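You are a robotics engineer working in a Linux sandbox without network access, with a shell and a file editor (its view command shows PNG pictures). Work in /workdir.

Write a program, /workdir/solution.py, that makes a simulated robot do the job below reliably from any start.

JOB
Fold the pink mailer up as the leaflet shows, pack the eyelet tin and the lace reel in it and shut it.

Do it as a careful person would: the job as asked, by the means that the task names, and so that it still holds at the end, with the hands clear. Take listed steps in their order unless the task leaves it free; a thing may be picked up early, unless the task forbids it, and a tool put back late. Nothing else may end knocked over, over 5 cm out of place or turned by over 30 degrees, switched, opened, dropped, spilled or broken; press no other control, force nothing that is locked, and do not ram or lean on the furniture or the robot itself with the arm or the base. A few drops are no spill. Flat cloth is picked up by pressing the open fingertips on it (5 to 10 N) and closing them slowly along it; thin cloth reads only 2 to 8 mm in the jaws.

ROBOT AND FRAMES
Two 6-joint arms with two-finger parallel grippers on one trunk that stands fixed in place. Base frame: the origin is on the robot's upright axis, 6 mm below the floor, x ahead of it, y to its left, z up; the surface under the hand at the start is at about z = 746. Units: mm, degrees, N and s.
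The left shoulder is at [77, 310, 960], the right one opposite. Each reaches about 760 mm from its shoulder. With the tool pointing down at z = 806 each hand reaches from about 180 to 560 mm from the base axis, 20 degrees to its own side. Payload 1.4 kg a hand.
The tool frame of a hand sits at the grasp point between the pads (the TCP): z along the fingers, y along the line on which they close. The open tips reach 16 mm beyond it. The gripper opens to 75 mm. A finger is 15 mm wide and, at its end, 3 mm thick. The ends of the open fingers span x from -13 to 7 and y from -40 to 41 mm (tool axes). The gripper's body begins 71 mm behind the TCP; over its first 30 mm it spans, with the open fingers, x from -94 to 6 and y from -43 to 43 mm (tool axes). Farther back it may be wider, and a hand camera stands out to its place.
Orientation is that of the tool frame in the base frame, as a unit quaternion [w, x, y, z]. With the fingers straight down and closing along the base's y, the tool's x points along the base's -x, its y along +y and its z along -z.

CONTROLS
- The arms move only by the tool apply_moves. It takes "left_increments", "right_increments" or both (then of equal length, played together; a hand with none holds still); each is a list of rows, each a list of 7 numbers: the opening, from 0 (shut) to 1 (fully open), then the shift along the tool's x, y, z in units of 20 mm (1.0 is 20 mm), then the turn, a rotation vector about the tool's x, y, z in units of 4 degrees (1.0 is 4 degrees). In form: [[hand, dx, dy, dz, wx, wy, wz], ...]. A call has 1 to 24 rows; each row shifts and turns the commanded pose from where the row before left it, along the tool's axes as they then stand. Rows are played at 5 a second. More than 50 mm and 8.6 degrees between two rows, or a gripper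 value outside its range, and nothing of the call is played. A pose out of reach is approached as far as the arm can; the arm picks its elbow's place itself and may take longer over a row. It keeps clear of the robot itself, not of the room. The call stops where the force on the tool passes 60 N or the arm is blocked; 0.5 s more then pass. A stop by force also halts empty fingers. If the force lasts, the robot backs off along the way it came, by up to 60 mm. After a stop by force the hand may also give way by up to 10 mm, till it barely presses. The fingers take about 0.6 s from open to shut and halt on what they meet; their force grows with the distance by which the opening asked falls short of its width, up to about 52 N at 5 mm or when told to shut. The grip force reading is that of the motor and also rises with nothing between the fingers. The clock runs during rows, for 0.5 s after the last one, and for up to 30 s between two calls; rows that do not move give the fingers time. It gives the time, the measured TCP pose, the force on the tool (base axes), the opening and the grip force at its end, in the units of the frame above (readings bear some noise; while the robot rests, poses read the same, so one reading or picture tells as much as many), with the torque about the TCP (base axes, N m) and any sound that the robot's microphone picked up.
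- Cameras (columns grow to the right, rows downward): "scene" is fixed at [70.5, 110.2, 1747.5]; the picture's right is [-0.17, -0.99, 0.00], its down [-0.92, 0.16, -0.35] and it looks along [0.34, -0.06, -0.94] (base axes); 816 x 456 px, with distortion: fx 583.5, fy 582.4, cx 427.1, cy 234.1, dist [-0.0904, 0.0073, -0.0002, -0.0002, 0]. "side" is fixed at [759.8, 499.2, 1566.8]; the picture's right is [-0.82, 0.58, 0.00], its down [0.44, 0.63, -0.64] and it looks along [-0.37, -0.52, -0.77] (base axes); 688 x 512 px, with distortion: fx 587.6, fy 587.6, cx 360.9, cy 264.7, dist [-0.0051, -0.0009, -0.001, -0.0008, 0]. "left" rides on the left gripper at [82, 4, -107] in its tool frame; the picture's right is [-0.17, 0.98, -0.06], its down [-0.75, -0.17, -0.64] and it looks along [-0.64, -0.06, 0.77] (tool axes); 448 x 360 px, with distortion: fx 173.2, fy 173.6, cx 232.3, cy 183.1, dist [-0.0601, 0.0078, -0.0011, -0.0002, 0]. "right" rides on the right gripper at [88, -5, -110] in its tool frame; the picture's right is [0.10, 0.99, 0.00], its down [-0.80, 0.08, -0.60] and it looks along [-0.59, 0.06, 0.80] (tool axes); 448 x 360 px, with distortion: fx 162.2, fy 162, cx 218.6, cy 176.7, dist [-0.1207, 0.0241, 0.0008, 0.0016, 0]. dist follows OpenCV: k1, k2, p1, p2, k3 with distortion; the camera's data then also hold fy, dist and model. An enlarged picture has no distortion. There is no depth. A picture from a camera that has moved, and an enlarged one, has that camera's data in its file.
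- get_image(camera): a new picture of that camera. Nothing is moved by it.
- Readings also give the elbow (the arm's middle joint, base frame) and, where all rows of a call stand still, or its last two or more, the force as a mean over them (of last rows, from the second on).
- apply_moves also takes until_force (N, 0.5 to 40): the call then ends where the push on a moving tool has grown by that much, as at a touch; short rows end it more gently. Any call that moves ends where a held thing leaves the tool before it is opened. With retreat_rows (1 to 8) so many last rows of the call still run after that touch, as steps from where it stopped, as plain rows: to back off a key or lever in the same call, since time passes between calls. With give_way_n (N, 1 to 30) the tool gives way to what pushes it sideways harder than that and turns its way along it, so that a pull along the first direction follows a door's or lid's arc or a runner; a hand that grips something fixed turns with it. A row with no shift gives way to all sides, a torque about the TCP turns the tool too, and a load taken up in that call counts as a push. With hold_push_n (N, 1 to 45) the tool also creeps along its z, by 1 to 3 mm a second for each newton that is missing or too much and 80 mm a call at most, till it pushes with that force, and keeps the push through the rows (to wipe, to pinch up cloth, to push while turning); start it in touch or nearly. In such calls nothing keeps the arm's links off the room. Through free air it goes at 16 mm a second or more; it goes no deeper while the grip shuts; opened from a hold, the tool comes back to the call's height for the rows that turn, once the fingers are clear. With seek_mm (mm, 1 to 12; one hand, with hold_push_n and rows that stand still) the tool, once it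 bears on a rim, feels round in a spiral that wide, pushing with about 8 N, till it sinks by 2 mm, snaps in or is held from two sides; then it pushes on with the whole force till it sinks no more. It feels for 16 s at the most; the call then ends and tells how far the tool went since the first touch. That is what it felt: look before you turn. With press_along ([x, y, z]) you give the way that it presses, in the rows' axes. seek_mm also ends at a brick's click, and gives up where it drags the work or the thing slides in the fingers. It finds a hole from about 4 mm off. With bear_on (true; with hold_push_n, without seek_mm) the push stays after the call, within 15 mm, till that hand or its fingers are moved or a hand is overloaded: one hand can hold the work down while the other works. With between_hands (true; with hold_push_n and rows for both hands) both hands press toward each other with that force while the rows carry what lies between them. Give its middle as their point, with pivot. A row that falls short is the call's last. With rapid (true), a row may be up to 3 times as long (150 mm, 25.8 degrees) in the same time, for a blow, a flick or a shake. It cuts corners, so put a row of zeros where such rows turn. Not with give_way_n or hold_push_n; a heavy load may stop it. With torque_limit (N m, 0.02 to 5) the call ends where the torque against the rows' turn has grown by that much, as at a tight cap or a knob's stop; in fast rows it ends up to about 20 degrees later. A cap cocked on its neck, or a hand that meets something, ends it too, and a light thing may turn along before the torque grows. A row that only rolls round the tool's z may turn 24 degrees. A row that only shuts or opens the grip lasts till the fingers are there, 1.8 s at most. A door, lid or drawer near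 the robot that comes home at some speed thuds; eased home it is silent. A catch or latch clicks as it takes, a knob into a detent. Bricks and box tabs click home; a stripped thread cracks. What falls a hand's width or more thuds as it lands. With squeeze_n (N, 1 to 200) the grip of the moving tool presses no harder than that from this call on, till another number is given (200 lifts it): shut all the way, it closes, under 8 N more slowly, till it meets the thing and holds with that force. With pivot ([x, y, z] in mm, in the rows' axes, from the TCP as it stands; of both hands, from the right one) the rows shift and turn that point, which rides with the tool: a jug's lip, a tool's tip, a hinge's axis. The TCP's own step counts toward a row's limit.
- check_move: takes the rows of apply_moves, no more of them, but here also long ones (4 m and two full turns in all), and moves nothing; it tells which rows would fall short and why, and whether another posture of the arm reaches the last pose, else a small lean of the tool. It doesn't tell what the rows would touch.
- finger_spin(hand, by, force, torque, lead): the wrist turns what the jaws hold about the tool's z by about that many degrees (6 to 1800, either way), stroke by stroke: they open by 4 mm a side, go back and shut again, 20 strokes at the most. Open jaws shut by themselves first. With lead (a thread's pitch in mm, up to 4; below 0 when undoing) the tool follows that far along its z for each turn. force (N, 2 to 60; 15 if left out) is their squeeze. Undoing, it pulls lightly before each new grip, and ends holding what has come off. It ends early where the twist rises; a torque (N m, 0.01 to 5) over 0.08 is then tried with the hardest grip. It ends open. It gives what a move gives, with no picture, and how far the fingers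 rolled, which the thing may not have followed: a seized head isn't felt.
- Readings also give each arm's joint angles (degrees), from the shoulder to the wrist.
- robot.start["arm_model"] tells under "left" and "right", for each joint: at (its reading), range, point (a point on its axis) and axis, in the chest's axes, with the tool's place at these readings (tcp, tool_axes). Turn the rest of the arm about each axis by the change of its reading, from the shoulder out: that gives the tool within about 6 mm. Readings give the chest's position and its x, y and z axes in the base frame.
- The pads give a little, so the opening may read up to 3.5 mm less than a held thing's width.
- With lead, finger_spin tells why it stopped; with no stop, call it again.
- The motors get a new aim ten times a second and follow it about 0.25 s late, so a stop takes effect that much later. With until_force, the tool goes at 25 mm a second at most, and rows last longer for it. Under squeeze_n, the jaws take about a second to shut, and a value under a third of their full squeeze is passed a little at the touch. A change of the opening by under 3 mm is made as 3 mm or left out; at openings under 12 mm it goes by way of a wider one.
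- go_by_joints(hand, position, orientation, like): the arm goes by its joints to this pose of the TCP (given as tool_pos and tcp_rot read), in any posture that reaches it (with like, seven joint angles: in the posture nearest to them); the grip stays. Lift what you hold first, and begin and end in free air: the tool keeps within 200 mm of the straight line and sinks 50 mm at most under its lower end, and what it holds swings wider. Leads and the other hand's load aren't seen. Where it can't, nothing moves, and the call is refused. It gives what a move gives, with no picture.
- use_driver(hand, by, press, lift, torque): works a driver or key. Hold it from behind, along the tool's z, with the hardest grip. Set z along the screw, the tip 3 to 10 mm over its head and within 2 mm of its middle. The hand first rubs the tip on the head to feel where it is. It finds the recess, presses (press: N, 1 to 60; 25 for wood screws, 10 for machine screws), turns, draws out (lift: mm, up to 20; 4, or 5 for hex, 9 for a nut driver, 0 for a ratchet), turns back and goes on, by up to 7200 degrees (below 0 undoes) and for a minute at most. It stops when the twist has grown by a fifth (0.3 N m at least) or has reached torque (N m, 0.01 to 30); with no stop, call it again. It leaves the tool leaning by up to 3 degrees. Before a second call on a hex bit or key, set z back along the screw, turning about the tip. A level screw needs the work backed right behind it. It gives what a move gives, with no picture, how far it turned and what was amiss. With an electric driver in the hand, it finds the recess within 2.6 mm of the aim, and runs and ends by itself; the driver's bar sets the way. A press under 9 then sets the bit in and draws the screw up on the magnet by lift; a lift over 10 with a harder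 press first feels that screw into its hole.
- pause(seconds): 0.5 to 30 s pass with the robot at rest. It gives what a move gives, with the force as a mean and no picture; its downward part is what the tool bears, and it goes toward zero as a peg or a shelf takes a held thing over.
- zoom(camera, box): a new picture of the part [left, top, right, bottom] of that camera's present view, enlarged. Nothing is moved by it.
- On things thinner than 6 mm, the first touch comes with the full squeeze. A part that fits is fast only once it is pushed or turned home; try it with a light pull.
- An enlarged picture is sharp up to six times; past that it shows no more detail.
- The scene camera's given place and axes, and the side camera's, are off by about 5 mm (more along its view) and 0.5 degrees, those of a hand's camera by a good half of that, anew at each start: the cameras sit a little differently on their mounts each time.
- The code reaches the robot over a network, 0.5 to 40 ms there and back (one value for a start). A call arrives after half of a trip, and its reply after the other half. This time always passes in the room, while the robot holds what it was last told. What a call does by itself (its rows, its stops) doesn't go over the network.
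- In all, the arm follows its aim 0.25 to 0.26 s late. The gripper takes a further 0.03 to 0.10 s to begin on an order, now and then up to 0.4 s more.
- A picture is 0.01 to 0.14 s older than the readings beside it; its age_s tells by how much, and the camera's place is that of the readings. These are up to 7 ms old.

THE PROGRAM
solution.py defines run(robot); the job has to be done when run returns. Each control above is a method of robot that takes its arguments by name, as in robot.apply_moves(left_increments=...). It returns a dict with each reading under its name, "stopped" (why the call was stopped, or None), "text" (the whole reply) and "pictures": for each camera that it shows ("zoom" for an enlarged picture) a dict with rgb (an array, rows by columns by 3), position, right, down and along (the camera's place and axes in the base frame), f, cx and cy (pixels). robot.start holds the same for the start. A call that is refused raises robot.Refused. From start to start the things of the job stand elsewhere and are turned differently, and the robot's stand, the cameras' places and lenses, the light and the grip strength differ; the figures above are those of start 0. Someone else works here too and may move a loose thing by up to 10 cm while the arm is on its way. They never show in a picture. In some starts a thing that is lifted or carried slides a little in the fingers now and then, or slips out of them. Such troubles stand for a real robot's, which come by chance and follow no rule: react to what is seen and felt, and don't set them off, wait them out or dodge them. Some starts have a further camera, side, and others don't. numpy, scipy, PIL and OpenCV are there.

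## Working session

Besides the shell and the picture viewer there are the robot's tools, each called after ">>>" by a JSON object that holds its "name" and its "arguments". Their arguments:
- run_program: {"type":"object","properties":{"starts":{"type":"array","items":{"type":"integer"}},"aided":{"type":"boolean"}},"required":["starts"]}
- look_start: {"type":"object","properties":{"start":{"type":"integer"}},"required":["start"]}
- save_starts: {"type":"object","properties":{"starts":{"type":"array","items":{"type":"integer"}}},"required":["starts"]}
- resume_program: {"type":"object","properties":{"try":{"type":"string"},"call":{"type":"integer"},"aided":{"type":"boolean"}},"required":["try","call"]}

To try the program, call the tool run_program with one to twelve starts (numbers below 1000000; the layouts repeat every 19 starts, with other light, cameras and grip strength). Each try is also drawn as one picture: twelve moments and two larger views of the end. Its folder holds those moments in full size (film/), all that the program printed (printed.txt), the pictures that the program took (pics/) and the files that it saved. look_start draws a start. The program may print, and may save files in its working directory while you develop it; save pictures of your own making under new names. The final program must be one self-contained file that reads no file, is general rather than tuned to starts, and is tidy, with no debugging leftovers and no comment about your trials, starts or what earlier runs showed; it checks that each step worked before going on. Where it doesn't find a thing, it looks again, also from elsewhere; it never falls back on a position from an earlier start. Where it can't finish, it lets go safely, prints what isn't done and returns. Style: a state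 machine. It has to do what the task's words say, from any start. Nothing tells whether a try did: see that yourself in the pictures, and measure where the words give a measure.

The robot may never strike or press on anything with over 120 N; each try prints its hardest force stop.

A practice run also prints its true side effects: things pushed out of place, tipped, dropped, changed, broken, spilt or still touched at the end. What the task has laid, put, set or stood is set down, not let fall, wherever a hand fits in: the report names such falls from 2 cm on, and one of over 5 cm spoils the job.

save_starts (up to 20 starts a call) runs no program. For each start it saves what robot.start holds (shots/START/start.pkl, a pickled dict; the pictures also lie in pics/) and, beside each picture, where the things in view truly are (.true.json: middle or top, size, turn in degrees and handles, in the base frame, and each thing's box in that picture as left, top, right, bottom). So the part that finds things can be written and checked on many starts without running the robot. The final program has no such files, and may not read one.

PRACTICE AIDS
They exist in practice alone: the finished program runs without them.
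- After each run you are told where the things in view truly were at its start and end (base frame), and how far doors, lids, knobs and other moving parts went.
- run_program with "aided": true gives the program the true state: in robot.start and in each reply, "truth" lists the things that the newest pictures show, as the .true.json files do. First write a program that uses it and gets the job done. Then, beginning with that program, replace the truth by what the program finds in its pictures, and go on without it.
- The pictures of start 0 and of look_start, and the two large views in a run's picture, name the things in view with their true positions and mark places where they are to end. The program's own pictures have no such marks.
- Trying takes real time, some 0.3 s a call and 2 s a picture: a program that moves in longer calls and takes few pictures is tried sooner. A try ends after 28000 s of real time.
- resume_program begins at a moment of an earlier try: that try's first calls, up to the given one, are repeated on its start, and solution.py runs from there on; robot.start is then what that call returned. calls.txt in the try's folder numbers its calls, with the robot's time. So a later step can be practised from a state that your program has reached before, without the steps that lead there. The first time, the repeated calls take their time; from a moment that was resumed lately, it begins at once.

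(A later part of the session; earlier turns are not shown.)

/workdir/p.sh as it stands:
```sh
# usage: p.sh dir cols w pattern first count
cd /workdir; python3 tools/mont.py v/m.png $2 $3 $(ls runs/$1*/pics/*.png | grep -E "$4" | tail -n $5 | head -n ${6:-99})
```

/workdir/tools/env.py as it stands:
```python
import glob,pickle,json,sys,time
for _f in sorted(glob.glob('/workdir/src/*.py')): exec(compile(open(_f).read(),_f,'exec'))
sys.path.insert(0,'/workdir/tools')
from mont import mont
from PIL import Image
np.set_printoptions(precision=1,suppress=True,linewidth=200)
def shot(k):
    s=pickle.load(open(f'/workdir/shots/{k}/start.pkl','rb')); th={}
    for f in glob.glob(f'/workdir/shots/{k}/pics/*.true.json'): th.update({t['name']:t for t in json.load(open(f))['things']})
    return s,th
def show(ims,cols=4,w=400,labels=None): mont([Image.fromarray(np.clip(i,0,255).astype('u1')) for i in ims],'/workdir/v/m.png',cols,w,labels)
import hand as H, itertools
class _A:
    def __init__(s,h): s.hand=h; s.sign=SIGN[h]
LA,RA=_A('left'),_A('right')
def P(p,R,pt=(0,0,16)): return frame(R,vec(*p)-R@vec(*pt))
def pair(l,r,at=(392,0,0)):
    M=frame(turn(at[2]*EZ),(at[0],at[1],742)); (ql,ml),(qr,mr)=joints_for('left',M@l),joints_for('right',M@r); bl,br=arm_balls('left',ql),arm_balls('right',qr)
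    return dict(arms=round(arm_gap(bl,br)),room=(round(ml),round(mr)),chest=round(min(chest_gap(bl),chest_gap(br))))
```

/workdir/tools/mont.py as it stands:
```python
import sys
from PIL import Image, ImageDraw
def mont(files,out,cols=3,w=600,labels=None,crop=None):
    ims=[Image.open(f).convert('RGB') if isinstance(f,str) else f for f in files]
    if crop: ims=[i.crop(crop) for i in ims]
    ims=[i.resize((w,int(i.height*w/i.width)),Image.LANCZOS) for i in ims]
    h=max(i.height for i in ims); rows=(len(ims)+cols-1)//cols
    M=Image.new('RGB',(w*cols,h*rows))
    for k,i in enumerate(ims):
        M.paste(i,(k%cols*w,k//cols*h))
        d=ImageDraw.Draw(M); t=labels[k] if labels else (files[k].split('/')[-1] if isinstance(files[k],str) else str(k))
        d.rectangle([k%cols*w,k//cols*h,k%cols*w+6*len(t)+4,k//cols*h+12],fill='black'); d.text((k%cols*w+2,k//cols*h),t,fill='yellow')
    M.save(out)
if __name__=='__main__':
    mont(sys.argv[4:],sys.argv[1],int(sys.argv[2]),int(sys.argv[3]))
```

```bash
cd /workdir && cat tools/hand.py | head -30; cat tools/map.py | head -30; sh p.sh 110 4 390 'left|right' 18 8
```

```text
import sys; sys.path.insert(0,'/workdir/src')
from a_kin import *
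exec(open('/workdir/src/b_card.py').read())
def hand_points(w,step=5,wrist=True):
    P=[]
    for z in np.r_[np.arange(16,-64,-step),-64]:
        x0=np.interp(-z,[-16,-5,34,46,53],[-5,-13,-50,-70,-93]); t=np.interp(-z,[-16,10,53],[3,6.5,24])
        for x in np.linspace(x0,6.5,int((6.5-x0)/step)+2):
            for s in (1,-1): P+=[(x,s*w/2,z),(x,s*(w/2+t),z)] if x>-52 else [(x,s*min(w/2+8,41),z)]
    for z in (-64,-88):
        for x in np.linspace(-94,7,int(100/step/2)+1):
            for y in np.linspace(-41,41,int(80/step/2)+1): P.append((x,y,z))
    for z in np.arange(-88,-190,-step*2):
        for a in np.arange(0,6.28,.4): P.append((-44+29*np.cos(a),29*np.sin(a),z))
    for d in np.ndindex(2,2,2): P.append(vec(85,0,-115)+(np.array(d)*2-1)*14)
    for t in np.linspace(0,1,8):
        for y in (-12,12): P.append((1-t)*vec(-15,y,-125)+t*vec(75,y,-130))
    return np.array(P,float)
def poly_dist(P,O):
    """distance of points to a slab"""
    a=O[:,:2]; b=np.roll(a,-1,0); p=P[:,None,:2]; t=np.clip(((p-a)*(b-a)).sum(-1)/((b-a)**2).sum(-1),0,1)
    d=np.linalg.norm(p-a-t[...,None]*(b-a),axis=-1).min(1)
    with np.errstate(all='ignore'): ins=(((a[:,1]>p[...,1])!=(b[:,1]>p[...,1]))&(p[...,0]<(b[:,0]-a[:,0])*(p[...,1]-a[:,1])/(b[:,1]-a[:,1])+a[:,0])).sum(1)%2==1
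    return np.hypot(d*~ins,P[:,2])-1.5
_hp={}
def gaps(pose,w,angles,skip=(),tip=8,lim=12):
    if w not in _hp: _hp[w]=hand_points(w,4)
    L=_hp[w]; P=apply(pose,L); o={}; pp=panel_poses(angles)
    for n,(par,_,_,O) in PANELS.items():
        k=L[:,2]<(-30 if n in skip else tip); d=poly_dist(apply(inverse(pp[n]),P[k]),O); 
exec(open('/workdir/tools/env.py').read())
ims=[]
for a in sys.argv[1:]:
    r,s,n=a.split(':'); d=pickle.load(open('runs/%s_start%s/mark_%03d.pkl'%(r,s,int(n)),'rb')); c,off=(cv2.imdecode(m,0) for m in d['table'][1:])
    im=np.dstack([255-100*off-120*c,255-100*off-120*c,255-100*off]).astype('u1'); P=placed_panels(d['job']['mailer'],d['job']['angles'])
    for x in range(200,800,100): im[int((x-140)/2)]=(0,160,0)
    im[:,280]=(0,160,0)
    for T,(*_,o) in zip(P,PANELS.values()): cv2.polylines(im,[np.round(TABLE_PLAN.cells(apply(T,o))).astype('i4')],True,(255,0,0))
    for t in d['things'].values():
        if t: cv2.circle(im,tuple(int(v) for v in TABLE_PLAN.cells(t[1][None])[0]),14,(255,0,255),2)
    ims.append(im[::-1,::-1])
show(ims,2,500)
```

View /workdir/v/m.png

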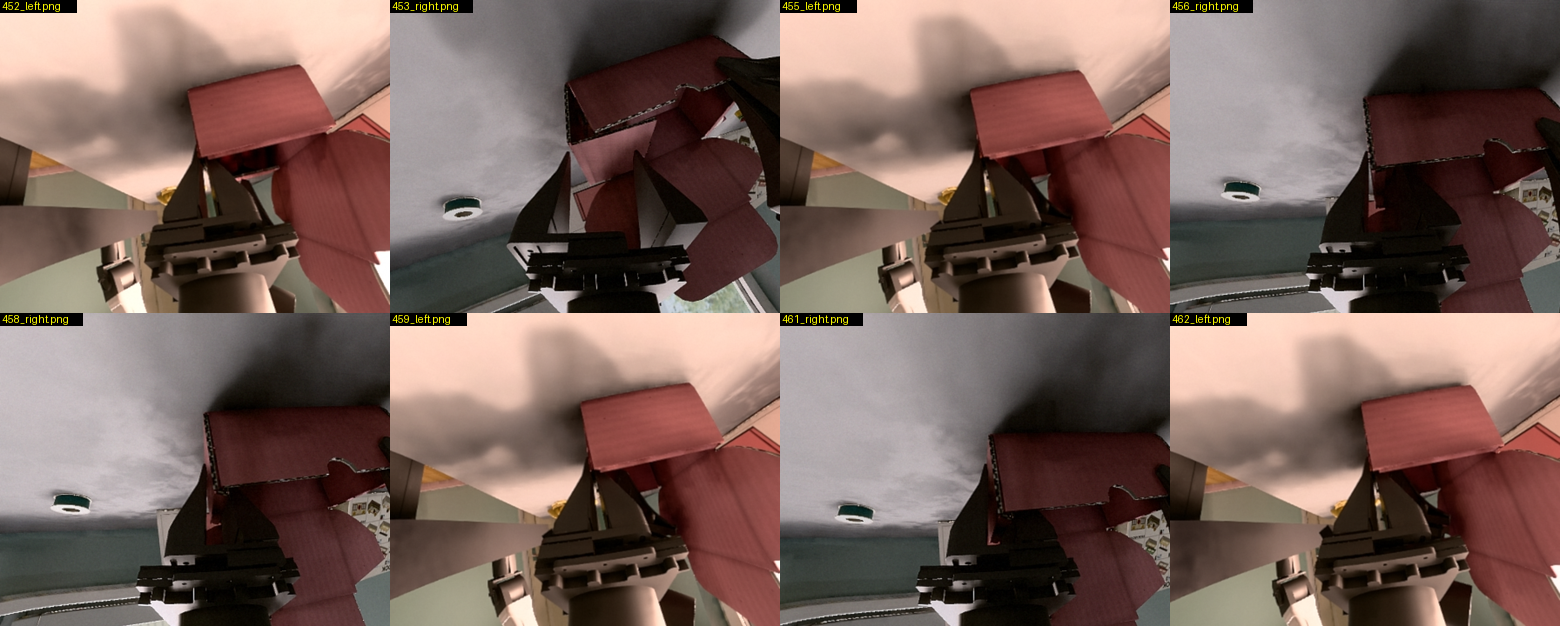

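```bash
cd /workdir && wc -l src/*.py && cat src/h_fold.py
```

```text
   132 src/a_kin.py
    64 src/b_card.py
   142 src/c_see.py
   136 src/c_tfit.py
   114 src/c_utable.py
   236 src/d_arm.py
    77 src/e_cal.py
   167 src/g_job.py
   532 src/h_fold.py
   440 src/i_room.py
   150 src/j_lid.py
   170 src/z_run.py
  2360 total


# ---------------------------------------------------------------- folding the tray

CORNER = vec(6.5, 0, 16)
PINCH = vec(0, 0, 8)
SETTING_TIME = 6


def press_down(arm, x, y, grip, rotation=None):
    """Queues holding the card on the table with both fingertips."""
    arm.to((x, y, 110), along(arm, 38) if rotation is None else rotation, CORNER, grip, pace=40)
    arm.to((x, y, 10))
    arm.to((x, y, CARD / 2), force=-EZ, pace=3)
    arm.to(force=-14 * EZ, rows=3)


def let_up(arm):
    arm.to(rows=3)
    arm.by(10 * EZ, pace=5)
    arm.by(100 * EZ)


def brace(holder, arm):
    """Queues for the holding hand the force that meets the other hand's push; half of it if it only presses on the card."""
    push = (0.5 if holder.grip else 1) * arm.force @ holder.work[:3, :3]
    holder.to(force=(-push[0], -push[1], holder.force[2]), rows=len(arm.queue) - len(holder.queue))


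def pinch(body, arm, place, squeeze=18):
    """Shuts the fingers on one layer of card."""
    arm.to(place, grip=0, rows=7)
    body.play(squeeze_n=squeeze)
    if not arm.holds(0.8, 4):
        body.pause(1)
    if not arm.holds(0.8, 5):
        raise Trouble(f'the {arm.hand} fingers missed the card')


class Hinge:
    """A flat panel that turns about a crease: a point of the crease, the way the panel runs and its length."""

    def __init__(self, point, way, length):
        self.point, self.way, self.length = vec(*point, 0), vec(*way, 0), length
        self.axis = np.cross(self.way, EZ)

    def turned(self, angle, out, up=0):
        return turn(angle * self.axis) @ (out * self.way + up * EZ)

    def place(self, angle, out, up=0):
        return self.point + self.turned(angle, out, up)

    def angle_of(self, place):
        return np.degrees(np.arctan2(place[2] + 1, (place - self.point) @ self.way))

    def pad(self, rotation, height=0):
        """The point on the shut fingers that faces the panel's edge, at a height over their tips."""
        x, y, _ = -self.way @ rotation
        return 6.5 if max(x, -rotation[2, 0]) > 0.1 else 0.7, np.sign(y) * (3 + 0.135 * height), 16 - height


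def lift_edge(job, arm, hinge, rotation, top, push):
    """Presses a fingertip against a flat panel's cut edge and lifts the panel by friction to an angle."""
    body, holder, length, way = job.body, job.other(arm), hinge.length, hinge.way
    arm.to(hinge.place(0, length + 8, 90), rotation, hinge.pad(rotation), 0, pace=40)
    arm.to(hinge.place(0, length + 8, 5))
    body.play()
    arm.to(hinge.place(0, length + 5, -2.5), force=-EZ, pace=2)
    arm.to(hinge.place(0, length + 4, -2.5), force=-6 * EZ)
    body.play()
    for out, inward, down in ((3, 0, 2.5), (-1, 2, 2.5), (-2, push, 3), (-2, push, 5), (-2, push, 3)):
        arm.to(hinge.place(0, length + out, -3), force=-inward * way - down * EZ, pace=2)
        brace(holder, arm)
    body.play()
    reached = aim = 0
    lift = 1.3
    for _ in range(8):
        for aim in np.linspace(aim, min(reached + 18, top + 3), 4)[1:]:
            arm.to(hinge.place(aim, length - 2, -1.5), turn(aim / 2 * hinge.axis) @ rotation,
                   force=hinge.turned(aim, -push, lift), pace=9, swing=5)
        brace(holder, arm)
        body.play()
        reached = hinge.angle_of(arm.place())
        lift += 0.1 * (aim - reached)
        if reached > top - 3:
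            break
    for out in (0, 3, 12):
        arm.to(hinge.place(min(reached, top + 5), length + out))
        brace(holder, arm)
    arm.by(hinge.turned(top, 8), rotation=rotation)


def push_over(job, arm, hinge, rotation, rest, leans, push, end=174):
    """Lays a panel that stands a little open over flat, and holds it there till its crease has set."""
    def leaning(angle):
        return turn(-np.interp(angle, (90, 150), leans) * hinge.axis) @ rotation

    body, length, way = job.body, hinge.length, hinge.way
    height = min(length * sin(rest) - 2, 12)
    edge = hinge.place(rest, length, -1.5)
    arm.to(edge + 12 * way + 10 * EZ, leaning(0), hinge.pad(rotation, height), 0)
    arm.to(edge + 10 * way)
    body.play()
    arm.to(edge + 3 * way, pace=3)
    arm.to(edge, force=-2 * way, pace=3)
    arm.to(force=-push * way)
    body.play()
    for angle in np.arange(rest + 5, 91, 7):
        inward = np.interp(angle, (50, 80), (push, 0))
        arm.to(hinge.place(angle, length - 1, -1.5), force=hinge.turned(angle, -inward, 1.5), pace=12)
    for angle in (*range(100, end - 1, 9), end, end):
        deeper = np.interp(angle, (end - 30, end), (5 + 2 * min(job.failures, 3), 0))
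        arm.to(hinge.place(angle, length - height - deeper, -1.5), leaning(angle), hinge.pad(rotation),
               force=hinge.turned(angle, 0, np.interp(angle, (100, end - 30, end), (1.8, 2.8, end / 30))), pace=12)
    body.play()
    body.pause(SETTING_TIME)
    for angle in np.linspace(end - 14, 0.43 * end, 7):
        arm.to(hinge.place(angle, length - height, -1.5), leaning(angle), pace=15)
    arm.by(60 * EZ)


def fold_back_ear(job, arm, hold=(20, 40), heading=0, back=0):
    """The other hand, turned by a heading, holds the blank down at a place on its own side."""
    holder, s = job.other(arm), arm.sign
    press_down(holder, hold[0], -hold[1] * s, 45, turn(heading * EZ) @ along(holder, 38))
    holder.to(force=-17 * EZ)
    job.body.play()
    lift_edge(job, arm, Hinge((64, 75 * s), (0, s), 45), turn(20 * s * EZ) @ across(arm), 42, 7 + job.failures % 3)
    push_over(job, arm, Hinge((72, 75 * s), (0, s), 45), across(arm, back), 15, (12, 0), 4)
    job.stand_back(arm)
    job.body.play()
    let_up(holder)
    job.angles[arm.hand + ' back ear'] = 102


def on_back_ear(arm, angle):
    return vec(49, 75 * arm.sign, 0) + turn(-angle * EY) @ vec(39, 0, 29)


def take_back_ear(job, arm, back):
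    beside = on_back_ear(arm, job.angles['back']) - 4 * arm.sign * EY
    arm.to(beside + turn(-back * EY) @ vec(-15, 0, 70), across(arm, back), PINCH, 30, pace=40)
    arm.to(beside + turn(-back * EY) @ vec(0, 0, 30))
    arm.to(beside, pace=10)
    job.body.play()
    pinch(job.body, arm, on_back_ear(arm, job.angles['back']))


def swing_back_wall(job, arm, back, end):
    """Pinches the standing back ear and turns the back wall up by it. The hand keeps its hold."""
    start = job.angles['back']
    take_back_ear(job, arm, back)
    for angle in np.linspace(start, end, int((end - start) / 5) + 2):
        arm.to(on_back_ear(arm, angle), across(arm, back + angle - start), force=turn(-angle * EY) @ vec(-0.6, 0, 0.8))
    job.body.play()
    job.angles['back'] = end


def leave_pinch(arm, grip=24):
    """Queues opening the fingers, drawing them up along the card and going out to the hand's own side."""
    jaws = arm.goal[:3, 1] @ arm.work[:3, :3]
    arm.to(grip=grip, rows=3)
    arm.by(55 * unit(EZ - jaws[2] * jaws))
    arm.by((0, 30 * arm.sign, 15))


def bend_back_wall(job, arm):
    """One stroke that leaves the back wall standing more steeply."""
    start = job.angles['back']
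    back = max(start - 38, -8)
    swing_back_wall(job, arm, back, start + 50 - back)
    job.body.pause(SETTING_TIME)
    leave_pinch(arm)
    job.stand_back(arm)
    job.body.play()
    job.angles['back'] *= 0.48


def raise_back_wall(job):
    press_down(job.left, -25, 35, 36)
    job.body.play()
    bend_back_wall(job, job.right)
    let_up(job.left)


def tip_on_lid(job, arm):
    """Presses the back wall flat, so that the base rocks up off the table."""
    hinge, start = Hinge((49, 15 * arm.sign), (1, 0), 61), job.angles['back']
    arm.to(hinge.place(start, 50, 12) + 60 * EZ, along(arm, 38), CORNER + 16 * arm.sign * EY, 29, pace=40)
    arm.to(hinge.place(start, 50, 12))
    for angle in np.linspace(start, 0, 9):
        arm.to(hinge.place(angle, 50, CARD / 2), pace=6)
    arm.to(force=-10 * EZ, rows=2)


def raise_front_wall(job):
    """Takes the front wall in the air, and keeps it up while the base comes down again."""
    body, arm, holder = job.body, job.right, job.left

    def hold(base, wall, out=42):
        return vec(49 - 98 * cos(base) - out * cos(wall), 36 * arm.sign, 98 * sin(base) + out * sin(wall))

    tip_on_lid(job, holder)
    start, steep = job.angles['back'], 60
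    job.angles.update(base=start)
    body.play()
    rotation = along(arm, 35, 90 - steep)
    arm.to(hold(start, start) + 55 * vec(-cos(steep), 0, sin(steep)), rotation, PINCH, 60, pace=40)
    arm.to(hold(start, start), pace=15)
    body.play(squeeze_n=200)
    for angle in np.linspace(start, steep, 5):
        arm.to(hold(angle, angle), grip=np.interp(angle, (start, steep), (60, 20)))
    pinch(body, arm, None, 22)
    let_up(holder)
    job.stand_back(holder)
    body.play()
    for share in np.linspace(0, 1, 12):
        wall = steep + share * (95 - steep)
        arm.to(hold(steep * (1 - share), wall), along(arm, 35, 90 - wall), force=-3 * share * EZ)
    job.angles.update(base=0, back=start)
    body.play()
    arm.to(hold(0, 78), along(arm, 35, 12))
    leave_pinch(arm, 50)
    job.angles['front'] = 55


def hold_base(job, arm):
    press_down(arm, 28, 5 * arm.sign, 26, along(arm, 38, -11))
    arm.to(force=(-2, 0, -15))
    job.body.play()
    job.angles['base'] = 0


def set_base_down(job):
    """Rocks a mailer that has tipped on its lid back. If it tips again, its back wall is bent up further."""
    holder = min(job.left, job.right, key=lambda arm: job.angles[arm.hand + ' outer'] > 20)
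    hold_base(job, holder)
    if job.failures:
        bend_back_wall(job, job.other(holder))
    let_up(holder)


def fold_front_wall(job):
    arm, holder = job.right, job.left
    hold_base(job, holder)
    arm.to((-100, -30, 100), along(arm, 35), CORNER, 0, pace=40)
    push_over(job, arm, Hinge((-49, -30), (-1, 0), 61.5), along(arm, 35), job.angles['front'], (0, 30), 1.5, 153)
    job.stand_back(arm)
    job.body.play()
    let_up(holder)
    job.angles['front'] = 100


def hold_front_wall(job, arm, angle=86):
    """Holds the mailer down by its front wall, and that just short of upright, where the side walls pass it."""
    hinge = Hinge((-49, 48 * arm.sign), (-1, 0), 61.5)
    above = hinge.place(job.angles['front'], 110)
    arm.to(above, along(arm, 36), TIP, 46, pace=40)
    arm.to(hinge.place(job.angles['front'], 45) - 8 * arm.sign * EY - 4 * EZ, pace=15)
    job.body.play()
    arm.to(hinge.place(angle, 41) - 8 * arm.sign * EY, along(arm, 36, 90 - angle))
    pinch(job.body, arm, None)
    arm.to(force=-8 * EZ, rows=2)
    job.body.play()
    job.angles['front'] = angle


def lead(job, arm, moves, axes, force):
    """Pushes held card along a path. The aim stays just ahead of the finger, and the force follows its lag."""
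    holder, last, aim, reached = job.other(arm), len(moves) - 1, 0, 0
    places = np.array([move['place'] for move in moves])
    for _ in range(last):
        for aim in range(aim + 1, min(reached + 3, last) + 1) or [aim]:
            arm.to(**moves[aim], force=axes[aim] @ force)
        brace(holder, arm)
        job.body.play()
        lag = arm.lag() - holder.lag() * (1, 1, 0)
        reached = np.linalg.norm(places - (places[aim] - lag), axis=1).argmin()
        force = force + 0.07 * lag @ axes[aim]
        if aim == last and reached >= last - 1:
            return
        if np.linalg.norm(force) > 11:
            break
    raise Trouble(f'the card does not give way to the {arm.hand} finger')


def sweep_flat(job, arm, crease, way, side, radius, rotation, gap=0):
    """Sweeps a flap of an upright panel round with one finger, and pinches it flat on the panel till it has set."""
    body, holder, grip = job.body, job.other(arm), min(74, radius + 24)
    finger = (0, np.sign(rotation[:, 1] @ side) * (grip / 2 + 1.5), 16)

    def ahead(angle):
        return cos(angle) * side - sin(angle) * way

    def behind(angle):
        clear = 1.5 + 3 * abs(cos(angle)) + 9 * abs(sin(angle))
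        return crease + radius * ahead(angle - 90) - clear * ahead(angle)

    arm.to(behind(-22) + 75 * EZ, rotation, finger, grip, pace=40)
    arm.to(behind(-22), pace=15)
    body.play(squeeze_n=200)
    arm.to(behind(0), pace=6)
    angles = range(0, 161, 8)
    lead(job, arm, [dict(place=behind(angle)) for angle in angles],
         [np.column_stack([ahead(angle - 100), ahead(angle - 10)]) for angle in angles], vec(0, 2))
    flat = crease - (radius + 4) * way
    for width in range(int(grip) - 10, 14, -10):
        arm.to(flat + (min((behind(160) - crease) @ side, width - 3) - width / 2) * side, point=TIP, grip=width,
               force=-side)
    arm.to(flat + max(gap / 2 - 2, 1.5) * side, grip=gap, rows=6)
    brace(holder, arm)
    body.play(squeeze_n=22)
    body.pause(SETTING_TIME)
    arm.to(flat + 12 * way + 4 * side, grip=18 + gap / 2, rows=3)
    arm.to(crease - 12 * way + 6 * side, grip=30 + gap / 2, rows=2)
    arm.to(crease + 30 * way + 6 * side, pace=12)
    arm.by(75 * EZ)


def fold_front_ear(job, arm):
    holder, s = job.other(arm), arm.sign
    hold_front_wall(job, holder, 90)
    sweep_flat(job, arm, vec(-49, 75 * s, 18), s * EY, EX, 33, along(arm, 35))
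    job.stand_back(arm)
    job.body.play()
    leave_pinch(holder)
    job.angles[arm.hand + ' front ear'] = 102


def inner_wall(arm, outer, top, inner):
    return panel_poses({arm.hand + ' outer': outer, arm.hand + ' top': top, arm.hand + ' inner': inner})[arm.hand + ' inner']


def follow(job, arm, holder):
    """Shifts the working hand's frame by as much as the holding hand has given way."""
    arm.work = job.mailer @ frame(origin=-holder.lag() * (1, 1, 0))


def lift_side_wall(job, arm):
    """Tilts the mailer to get a finger under its side wall, stands that up and creases its top."""
    body, holder, s = job.body, job.other(arm), arm.sign
    spot, finger = vec(-28, 161 * s, -CARD / 2), vec(6.5, -2 * s, 16)
    hold_front_wall(job, holder)
    held = inverse(job.mailer) @ holder.goal
    tilted = about(vec(0, -205 * s, 0), 10 * s * EX) @ held
    holder.to(apply(tilted, holder.point), tilted[:3, :3], swing=2)
    under = vec(spot[0], 178 * s, 32)
    arm.to(under + (0, 50 * s, 70), across(arm, 20, 45), finger, 0, pace=40)
    arm.to(under + (0, 45 * s, 8))
    body.play()
    arm.to(under, pace=10)
    body.play()
    holder.to(apply(held, holder.point), held[:3, :3], rows=8)
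    holder.to(force=-8 * EZ, rows=2)
    arm.to(apply(inner_wall(arm, 55, 0, 0), spot), rows=8, force=(0, -0.7 * s, 0.5))
    for outer in (67, 79, 90):
        arm.to(apply(inner_wall(arm, outer, 0, 0), spot), across(arm, 20, 45 - (outer - 55) / 2), force=-1.5 * s * EY)
    brace(holder, arm)
    body.play()
    for top in range(10, 101, 15):
        follow(job, arm, holder)
        pose = inner_wall(arm, 90, top, 10)
        arm.to(apply(pose, spot), force=4 * pose[:3, 2] - s * EY, rows=2)
        brace(holder, arm)
        if top % 30 == 10:
            body.play()
    body.pause(SETTING_TIME)
    for angle in (80, 65, 50, 40):
        arm.to(apply(inner_wall(arm, angle, angle, 0), spot), pace=15)
        brace(holder, arm)
    arm.by((0, 25 * s, 40))
    job.stand_back(arm)
    body.play()
    leave_pinch(holder)
    job.angles.update({arm.hand + ' outer': 50, arm.hand + ' top': 50, arm.hand + ' inner': 5})


def stand_outer_wall(job, arm, spot, back):
    """Queues standing the outer wall up by the inner wall. The outer finger comes after it, under the ridge."""
    s, stance = arm.sign, (across(arm, back, 34), (6.5, -38 * arm.sign, 16), 74)
    outer, top, inner = (job.angles[f'{arm.hand} {name}'] for name in ('outer', 'top', 'inner'))
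    if top + inner < 75:
        way = [apply(inner_wall(arm, angle, top + max(angle - outer, 0) / 3, inner), spot)
               for angle in (outer - 10, *np.linspace(outer, 82, 5))]
    else:
        way = np.linspace((spot[0], 125 * s, 82), (spot[0], 35 * s, 82), 9)
    arm.to(way[0] + 60 * EZ, *stance, pace=40)
    arm.to(way[0])
    job.body.play(squeeze_n=16)
    for place, push in zip(way[1:], np.linspace(0.8, 1.5, len(way) - 1)):
        arm.to(place, force=(0, -s * push, -0.5))


def play_against(job, arm):
    """Plays a hand's work on a side wall. The holding hand meets its push and, on the front wall, tells where the tray goes."""
    holder = job.other(arm)
    holder.to(force=holder.force @ holder.work[:3, :3] * (1, 0, 1) - arm.force @ arm.work[:3, :3] * EY, rows=len(arm.queue))
    job.body.play()
    if job.angles[holder.hand + ' outer'] > 80:
        follow(job, arm, holder)


def roll_side_wall(job, arm):
    """Rolls the inner wall over the ears with one finger, while the other keeps the outer wall upright."""
    s, back = arm.sign, 25
    spot = vec(-12, 192 * s, -CARD / 2)

    def roll(top, inner, lean, inward):
        pose = inner_wall(arm, 90, top, inner)
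        tip = apply(pose, spot)
        grip = (82 - s * tip[1]) / cos(lean)
        arm.to(tip, across(arm, back, lean), (6.5, -s * grip / 2, 16), grip, (0, -inward * s, 2 * pose[2, 2]), 8, rows=2)

    stand_outer_wall(job, arm, spot, back)
    for steps in ([(64, 8, 32, 2)], [(68, 10, 28, 2), (75, 18, 20, 1.5)],
                  [(80, 22, 19, 1.5), (85, 28, 17, 1), (88, 40, 14, 1), (86, 55, 10, 0), (84, 70, 7, 0), (78, 84, 4, 0)]):
        for step in steps:
            roll(*step)
        play_against(job, arm)
    if np.linalg.norm(arm.lag()) > 35:
        raise Trouble(f'the {arm.hand} inner wall does not roll in')


def close_side_wall(job, arm):
    """Pinches the outer and the inner wall together at their foot."""
    s, low = arm.sign, 9 + np.clip(arm.lag()[2], -4, 2)
    for squeeze in (26, 36, 46):
        arm.to((-12, 70 * s, low), across(arm, 25, 2), CORNER, 27, force=-EZ, rows=3)
        arm.to((-12, 72 * s, low), grip=0, rows=2)
        arm.to((-12, 74 * s, low + 5), across(arm, 25, 6), force=EZ, rows=6)
        job.body.play(squeeze_n=squeeze)
        if arm.holds(6, 10.5):
            return
    raise Trouble(f'the {arm.hand} walls do not close')


def heard_click(job, arm):
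    if 'click' in job.body.news:
        job.clicked.add(arm.hand)
    return arm.hand in job.clicked


def draw_tab_in(job, arm):
    """Slides the fingers down the pinched walls, ever more loosely, till the inner wall's tab clicks into its slot."""
    for squeeze, force in ((8, 16), (5, 20), (3, 20)):
        arm.to(rotation=across(arm, 25, 1), rows=2)
        arm.to(force=-force * EZ, rows=6)
        job.body.play(squeeze_n=squeeze)
        if heard_click(job, arm):
            break
    arm.to(arm.place(), rows=2)


def turn_held(arm, point, angles):
    """Queues turning a hand about a point of the work; it keeps its push."""
    pose = about(vec(*point), angles) @ inverse(arm.work) @ arm.goal
    arm.to(apply(pose, arm.point), pose[:3, :3], force=arm.force @ arm.work[:3, :3], swing=4)


def hold_back_wall(job, holder, angle):
    """Holds the back wall up by its ear, and swings that out a little to make room for the other arm."""
    swing_back_wall(job, holder, job.angles['back'] - 38, 89)
    turn_held(holder, (49, 75 * holder.sign, 0), -16 * holder.sign * EZ)
    job.body.play()
    job.glance(holder)
    reached = job.angles['back'] + job.angles['lid'] / 2
    if reached < 74:
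        raise Trouble('the back wall has not come upright')
    turn_held(holder, (49, 0, 0), -np.clip(angle - reached, -10, 5) * EY)


def lock_side_wall(job, arm):
    """The other hand holds the back wall up or, where a locked side wall already does that, the front wall."""
    holder, s, short = job.other(arm), arm.sign, 7 if job.failures else 3
    if first := job.angles[holder.hand + ' outer'] < 80:
        hold_back_wall(job, holder, 89 - short)
    else:
        hold_front_wall(job, holder)
    job.clicked.discard(arm.hand)
    job.body.news = ''
    roll_side_wall(job, arm)
    if first:
        turn_held(holder, (49, 0, 0), -short * EY)
        job.angles['back'] = 89
    close_side_wall(job, arm)
    draw_tab_in(job, arm)
    for grip, height in ((36, 12), (50, 25), (74, 50), (74, 85)):
        arm.to((-12, 85 * s, height), across(arm, 25, height / 5), (6.5, s * grip / 2, 16), grip, pace=10, rows=2)
    arm.by((0, 60 * s, 40))
    job.stand_back(arm)
    job.body.play()
    leave_pinch(holder)
    job.angles.update({arm.hand + ' outer': 90, arm.hand + ' top': 87, arm.hand + ' inner': 93})


def press_on_side_wall(job, arm, y, force):
    """Sets both fingertips on the top of a side wall, a little aside after a failure, and presses."""
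    s, y = arm.sign, y + (0, -2.5, 2.5)[job.failures % 3]
    aim = y - 1
    for _ in range(5):
        arm.to((-11, aim * s, 70), rows=2)
        arm.to((-11, aim * s, 61), force=-EZ, pace=3)
        job.body.play()
        miss = arm.place()[1] * s - y
        if abs(miss) < 1.6:
            break
        aim -= 0.7 * miss
    arm.to(force=(0, -s, -force), rows=int(force / 3))
    job.body.play()
    if arm.place()[2] < 42:
        arm.to(arm.place() + (0, 15 * s, 10), rows=2)
        job.body.play()
        raise Trouble(f'the {arm.hand} fingers slipped off the side wall')


def press_tab_home(job, arm):
    """Seats a side wall's tab in its slot by pressing on the wall's top."""
    holder, beside = job.other(arm), ((-15, 155 * arm.sign, 95), along(arm, 20, 15))
    if held := job.angles[holder.hand + ' outer'] < 20:
        hold_back_wall(job, holder, 89)
    job.body.news = ''
    arm.to(*beside, TIP, 24, pace=40)
    arm.to((-11, 80 * arm.sign, 80), along(arm, 3))
    press_on_side_wall(job, arm, 75, 32 if job.failures else 24)
    heard_click(job, arm)
    arm.to(rows=3)
    arm.by(15 * EZ, pace=8)
    arm.to(*beside)
    job.stand_back(arm)
    job.body.play()
    if held:
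        leave_pinch(holder)
```

```bash
cd /workdir && cat src/g_job.py && cat tools/hand.py && cat mk.sh
```

```text
# ---------------------------------------------------------------- what the job knows

BLANK_BOX = np.array([(x, y, 0) for x in (-135, 285) for y in (-230, 230)], float)
BLANK_DOTS = np.argwhere(BLANK_PANELS[::24, ::24]) * 24
DOT_PANELS = np.r_[CUT_PANELS[::3], BLANK_PANELS[tuple(BLANK_DOTS.T)] - 1]
DOT_POINTS = np.vstack([CUT_POINTS[::3], BLANK_PLAN.xy[tuple(BLANK_DOTS.T)] @ np.eye(2, 3)])
GOOD_MATCH, FAIR_MATCH, FAINT_MATCH = 0.65, 0.5, 0.33


class Job:
    """The robot, and what it knows of the mailer, the table and the things to pack."""

    def __init__(self, robot):
        self.robot, self.body = robot, Body(robot)
        self.left, self.right = self.body.left, self.body.right
        self.scene_fix = np.eye(4)
        self.overview = self.mailer = self.table = self.calibrated_at = self.held = None
        self.angles, self.seen = dict.fromkeys(PANELS, 0.0), dict.fromkeys(PANELS, 0.0)
        self.things, self.missed_at = dict.fromkeys(MARKINGS), np.zeros(3)
        self.packed, self.moved_aside, self.clicked = {}, set(), set()
        self.tries, self.failures, self.match = Counter(), 0, 1

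    def other(self, arm):
        return self.body.arms[OTHER[arm.hand]]

    def set_mailer(self, pose):
        self.mailer = self.left.work = self.right.work = pose

    def card(self):
        """Points all over the mailer as it stands."""
        return on_panels(placed_panels(self.mailer, self.angles)[DOT_PANELS], DOT_POINTS)

    def loose_things(self):
        return {name: thing for name, thing in self.things.items() if thing and name not in self.packed}

    def place_of(self, name):
        if not self.things[name]:
            raise Trouble(f'the {name} is not in sight')
        return self.things[name].place

    def scene(self, points=None):
        """A new view of the scene camera, enlarged round the points if some are given."""
        if points is None:
            picture = self.robot.get_image(camera='scene')['pictures']['scene']
        else:
            picture = self.robot.zoom(camera='scene', box=self.overview.box_round(points))['pictures']['zoom']
        return View(picture, self.scene_fix @ camera_pose(picture))

    def hand_view(self, arm):
        return View(self.robot.get_image(camera=arm.hand)['pictures'][arm.hand], arm.pose() @ arm.mount)

    def stand_back(self, *arms):
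        """Queues the way to where a hand is clear of the mailer and its camera watches it."""
        x, y, z = self.mailer[:3, 3]
        for arm in arms:
            arm.work = frame(origin=(np.clip(x, 300, 400), np.clip(y, -80, 80), z))
            arm.to((30, 230 * arm.sign, 130), across(arm, 0, 50), TIP, pace=40, swing=8)
            arm.work = self.mailer

    def see_mailer(self, moved, *arms):
        """Gives the mailer's pose, its crease angles and their match by new views, and the one from above."""
        above = self.scene(apply(self.mailer, np.vstack([BLANK_BOX, (50, 0, 230)])))
        evidence = [Evidence(view, self.mailer[:3, 3], view is above) for view in (above, *map(self.hand_view, arms))]
        pose, angles = fit_mailer(evidence, self.mailer, [self.angles, self.seen], moved)
        return pose, angles, np.mean([view.fill(placed_panels(pose, angles)) for view in evidence]), above

    def glance(self, holder):
        """Looks where the mailer has got to while a hand holds its back wall."""
        pose, angles, *_ = self.see_mailer(['back'], self.other(holder))
        if np.linalg.norm(pose[:3, 3] - self.mailer[:3, 3]) > 40:
            raise Trouble('the mailer has slid away')
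        self.set_mailer(pose)
        self.angles.update(back=angles['back'], lid=angles['lid'])

    def look(self, moved=()):
        """Takes the hands clear and looks at the mailer and the things. A thing that is hidden keeps its place."""
        self.stand_back(self.left, self.right)
        self.body.play()
        pose, self.seen, self.match, above = self.see_mailer(moved, self.left, self.right)
        self.angles = dict(self.seen)
        self.set_mailer(pose)
        for name, thing in self.loose_things().items():
            if not self.spot(name, above, thing.place, 170) and self.in_sight(above, thing.place):
                self.things[name] = None

    def in_sight(self, view, place):
        """Tells whether a view shows a thing at this place, with no hand and no lid before it."""
        lid = self.card()[self.card()[:, 2] > self.table.height + 70]
        balls = [(lid, np.full(len(lid), -20))] + [arm.balls(arm.joints()[0]) for arm in (self.left, self.right)]
        ray = unit(view.pose[:3, 3] - place)
        return (view.holds(view.pixels(place + oval(45, 45)[0])).all()
                and all((np.linalg.norm(np.cross(middles - place, ray), axis=1) > radii + 40).all() for middles, radii in balls))

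    def spot(self, name, view, *near):
        """Looks for a thing in a view, and notes where it is. Tells whether it was found."""
        thing = find_thing(view, self.table, name, *near)
        expected = near and np.linalg.norm(thing.place - near[0]) < 15
        if thing.match < (FAIR_MATCH if expected else GOOD_MATCH) or near and not self.in_sight(view, thing.place):
            return False
        self.things[name] = thing
        x, y, _ = apply(inverse(self.mailer), thing.place)
        if abs(x) < 35 and abs(y) < 55 and min(self.angles[hand + ' outer'] for hand in HANDS) > 80:
            self.packed[name] = y
        return True


def sight_blank(job, rough):
    """The flat blank's pose as the scene camera sees it."""
    view = job.scene(apply(rough, BLANK_BOX))
    told, view.pose = view.pose, inverse(rough) @ view.pose
    if not sight_flat_blank(view, (16, 8, 5, 3, 2)):
        raise Trouble('the flat mailer is not where it was seen')
    return told @ inverse(view.pose)


def calibrate(job, rough):
    """Calibrates the scene camera and both arms on the flat blank."""
    park(job.body, job.left, job.right)
    seen = sight_blank(job, rough)
    blank = frame(turn(turn_of(seen[:3, :3]) * EZ), (*seen[:2, 3], (rough if job.table else seen)[2, 3]))
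    fix = blank @ inverse(seen)
    job.scene_fix, job.overview.pose = fix @ job.scene_fix, fix @ job.overview.pose
    for arm in (job.left, job.right):
        model = calibrate_arm(job.body, arm, blank)
        if abs(apply(sight_blank(job, blank), BLANK_BOX) - apply(blank, BLANK_BOX))[:, :2].max() > 3:
            raise Trouble('the flat mailer was moved')
        arm.errors, arm.stand, arm.mount = model
        job.body.forget_moves()
    job.calibrated_at = blank[:3, 3]
    return blank


def survey(job):
    """Finds the flat blank, calibrates on it, and maps the table."""
    park(job.body, job.left, job.right)
    job.overview = job.scene()
    rough, score = find_flat_blank(job.overview, vec(400, 0), TABLE_HEIGHT)
    if score < 12:
        raise Trouble('the flat mailer is not in sight')
    blank = calibrate(job, rough)
    job.overview = job.scene()
    job.table = Table(job.overview, blank)
    job.set_mailer(blank)
    for name in job.things:
        if job.spot(name, job.overview):
            job.table.free(job.things[name].place)


def seek_things(job):
    """Looks for missing things with the arms out of the way, then enlarged, then from the hands."""
    def views():
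        park(job.body, job.left, job.right)
        yield job.scene()
        for x, y in itertools.product((330, 580), (0, 280, -280)):
            if job.overview.holds(job.overview.pixels((x, y, job.table.height))):
                yield job.scene(vec(x, y, job.table.height) + 180 * vec((1, 1, 0), (1, -1, 0), (-1, 1, 0), (-1, -1, 0)))
        for arm in (job.left, job.right):
            for x, y in ((300, 400), (430, 380), (430, 230)):
                arm.to((x, y * arm.sign, job.table.height + 130), DOWN, TIP, 74, pace=40)
                job.body.play()
                yield job.hand_view(arm)

    for view in views():
        if all([job.things[name] or job.spot(name, view) for name in job.things]):
            return
import sys; sys.path.insert(0,'/workdir/src')
from a_kin import *
exec(open('/workdir/src/b_card.py').read())
def hand_points(w,step=5,wrist=True):
    P=[]
    for z in np.r_[np.arange(16,-64,-step),-64]:
        x0=np.interp(-z,[-16,-5,34,46,53],[-5,-13,-50,-70,-93]); t=np.interp(-z,[-16,10,53],[3,6.5,24])
        for x in np.linspace(x0,6.5,int((6.5-x0)/step)+2):
            for s in (1,-1): P+=[(x,s*w/2,z),(x,s*(w/2+t),z)] if x>-52 else [(x,s*min(w/2+8,41),z)]
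    for z in (-64,-88):
        for x in np.linspace(-94,7,int(100/step/2)+1):
            for y in np.linspace(-41,41,int(80/step/2)+1): P.append((x,y,z))
    for z in np.arange(-88,-190,-step*2):
        for a in np.arange(0,6.28,.4): P.append((-44+29*np.cos(a),29*np.sin(a),z))
    for d in np.ndindex(2,2,2): P.append(vec(85,0,-115)+(np.array(d)*2-1)*14)
    for t in np.linspace(0,1,8):
        for y in (-12,12): P.append((1-t)*vec(-15,y,-125)+t*vec(75,y,-130))
    return np.array(P,float)
def poly_dist(P,O):
    """distance of points to a slab"""
    a=O[:,:2]; b=np.roll(a,-1,0); p=P[:,None,:2]; t=np.clip(((p-a)*(b-a)).sum(-1)/((b-a)**2).sum(-1),0,1)
    d=np.linalg.norm(p-a-t[...,None]*(b-a),axis=-1).min(1)
    with np.errstate(all='ignore'): ins=(((a[:,1]>p[...,1])!=(b[:,1]>p[...,1]))&(p[...,0]<(b[:,0]-a[:,0])*(p[...,1]-a[:,1])/(b[:,1]-a[:,1])+a[:,0])).sum(1)%2==1
    return np.hypot(d*~ins,P[:,2])-1.5
_hp={}
def gaps(pose,w,angles,skip=(),tip=8,lim=12):
    if w not in _hp: _hp[w]=hand_points(w,4)
    L=_hp[w]; P=apply(pose,L); o={}; pp=panel_poses(angles)
    for n,(par,_,_,O) in PANELS.items():
        k=L[:,2]<(-30 if n in skip else tip); d=poly_dist(apply(inverse(pp[n]),P[k]),O); 
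        if d.min()<lim: o[n]=round(d.min())
    o['low']=round(P[L[:,2]<-45,2].min())
    return o
def reach(h,pose,places=((350,0,0),(430,0,0),(380,80,15),(380,-80,-15))):
    o=[]
    for x,y,a in places:
        q,m=joints_for(h,frame(turn(a*EZ),(x,y,742))@pose); o.append((round(m),round(min(99,chest_gap(arm_balls(h,q))))))
    return o
def sind(a): return np.sin(np.radians(a))
def cosd(a): return np.cos(np.radians(a))
def aim(z,x):
    z=unit(z); x=unit(np.array(x,float)-z*(z@x)); return np.column_stack([x,np.cross(z,x),z])
def S(h,t,lean=0):
    s=SIGN[h]; return turn(-lean*EY)@aim([0,-s*sind(t),-cosd(t)],[0,s,0])
def T(h,t,side=0):
    s=SIGN[h]; return turn(-s*side*EX)@aim([sind(t),0,-cosd(t)],[-1,0,0])
def at(p,R,pt=(0,0,16)): return frame(R,np.array(p,float)-R@vec(*pt))
# usage: mk.sh "<cfg dict>" [mark.pkl] [extra.py]
cd /workdir; python3 - "$1" "$2" > /tmp/res.py <<'PY'
import sys
print('\nCFG=dict(%s)'%sys.argv[1]); print('RESUME=',[open(f if 'pkl' in f else 'runs/%s_start%s/mark_%03d.pkl'%(*f.split(':')[:2],int(f.split(':')[2])),'rb').read() for f in sys.argv[2].split()])
PY
cat src/*.py /tmp/res.py dbg/dbg.py $3 > solution.py; [ "$N" = 0 ] || python3 tools/mock2.py 2>&1 | grep -v '\^\^' | tail -${N:-25}; date
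```

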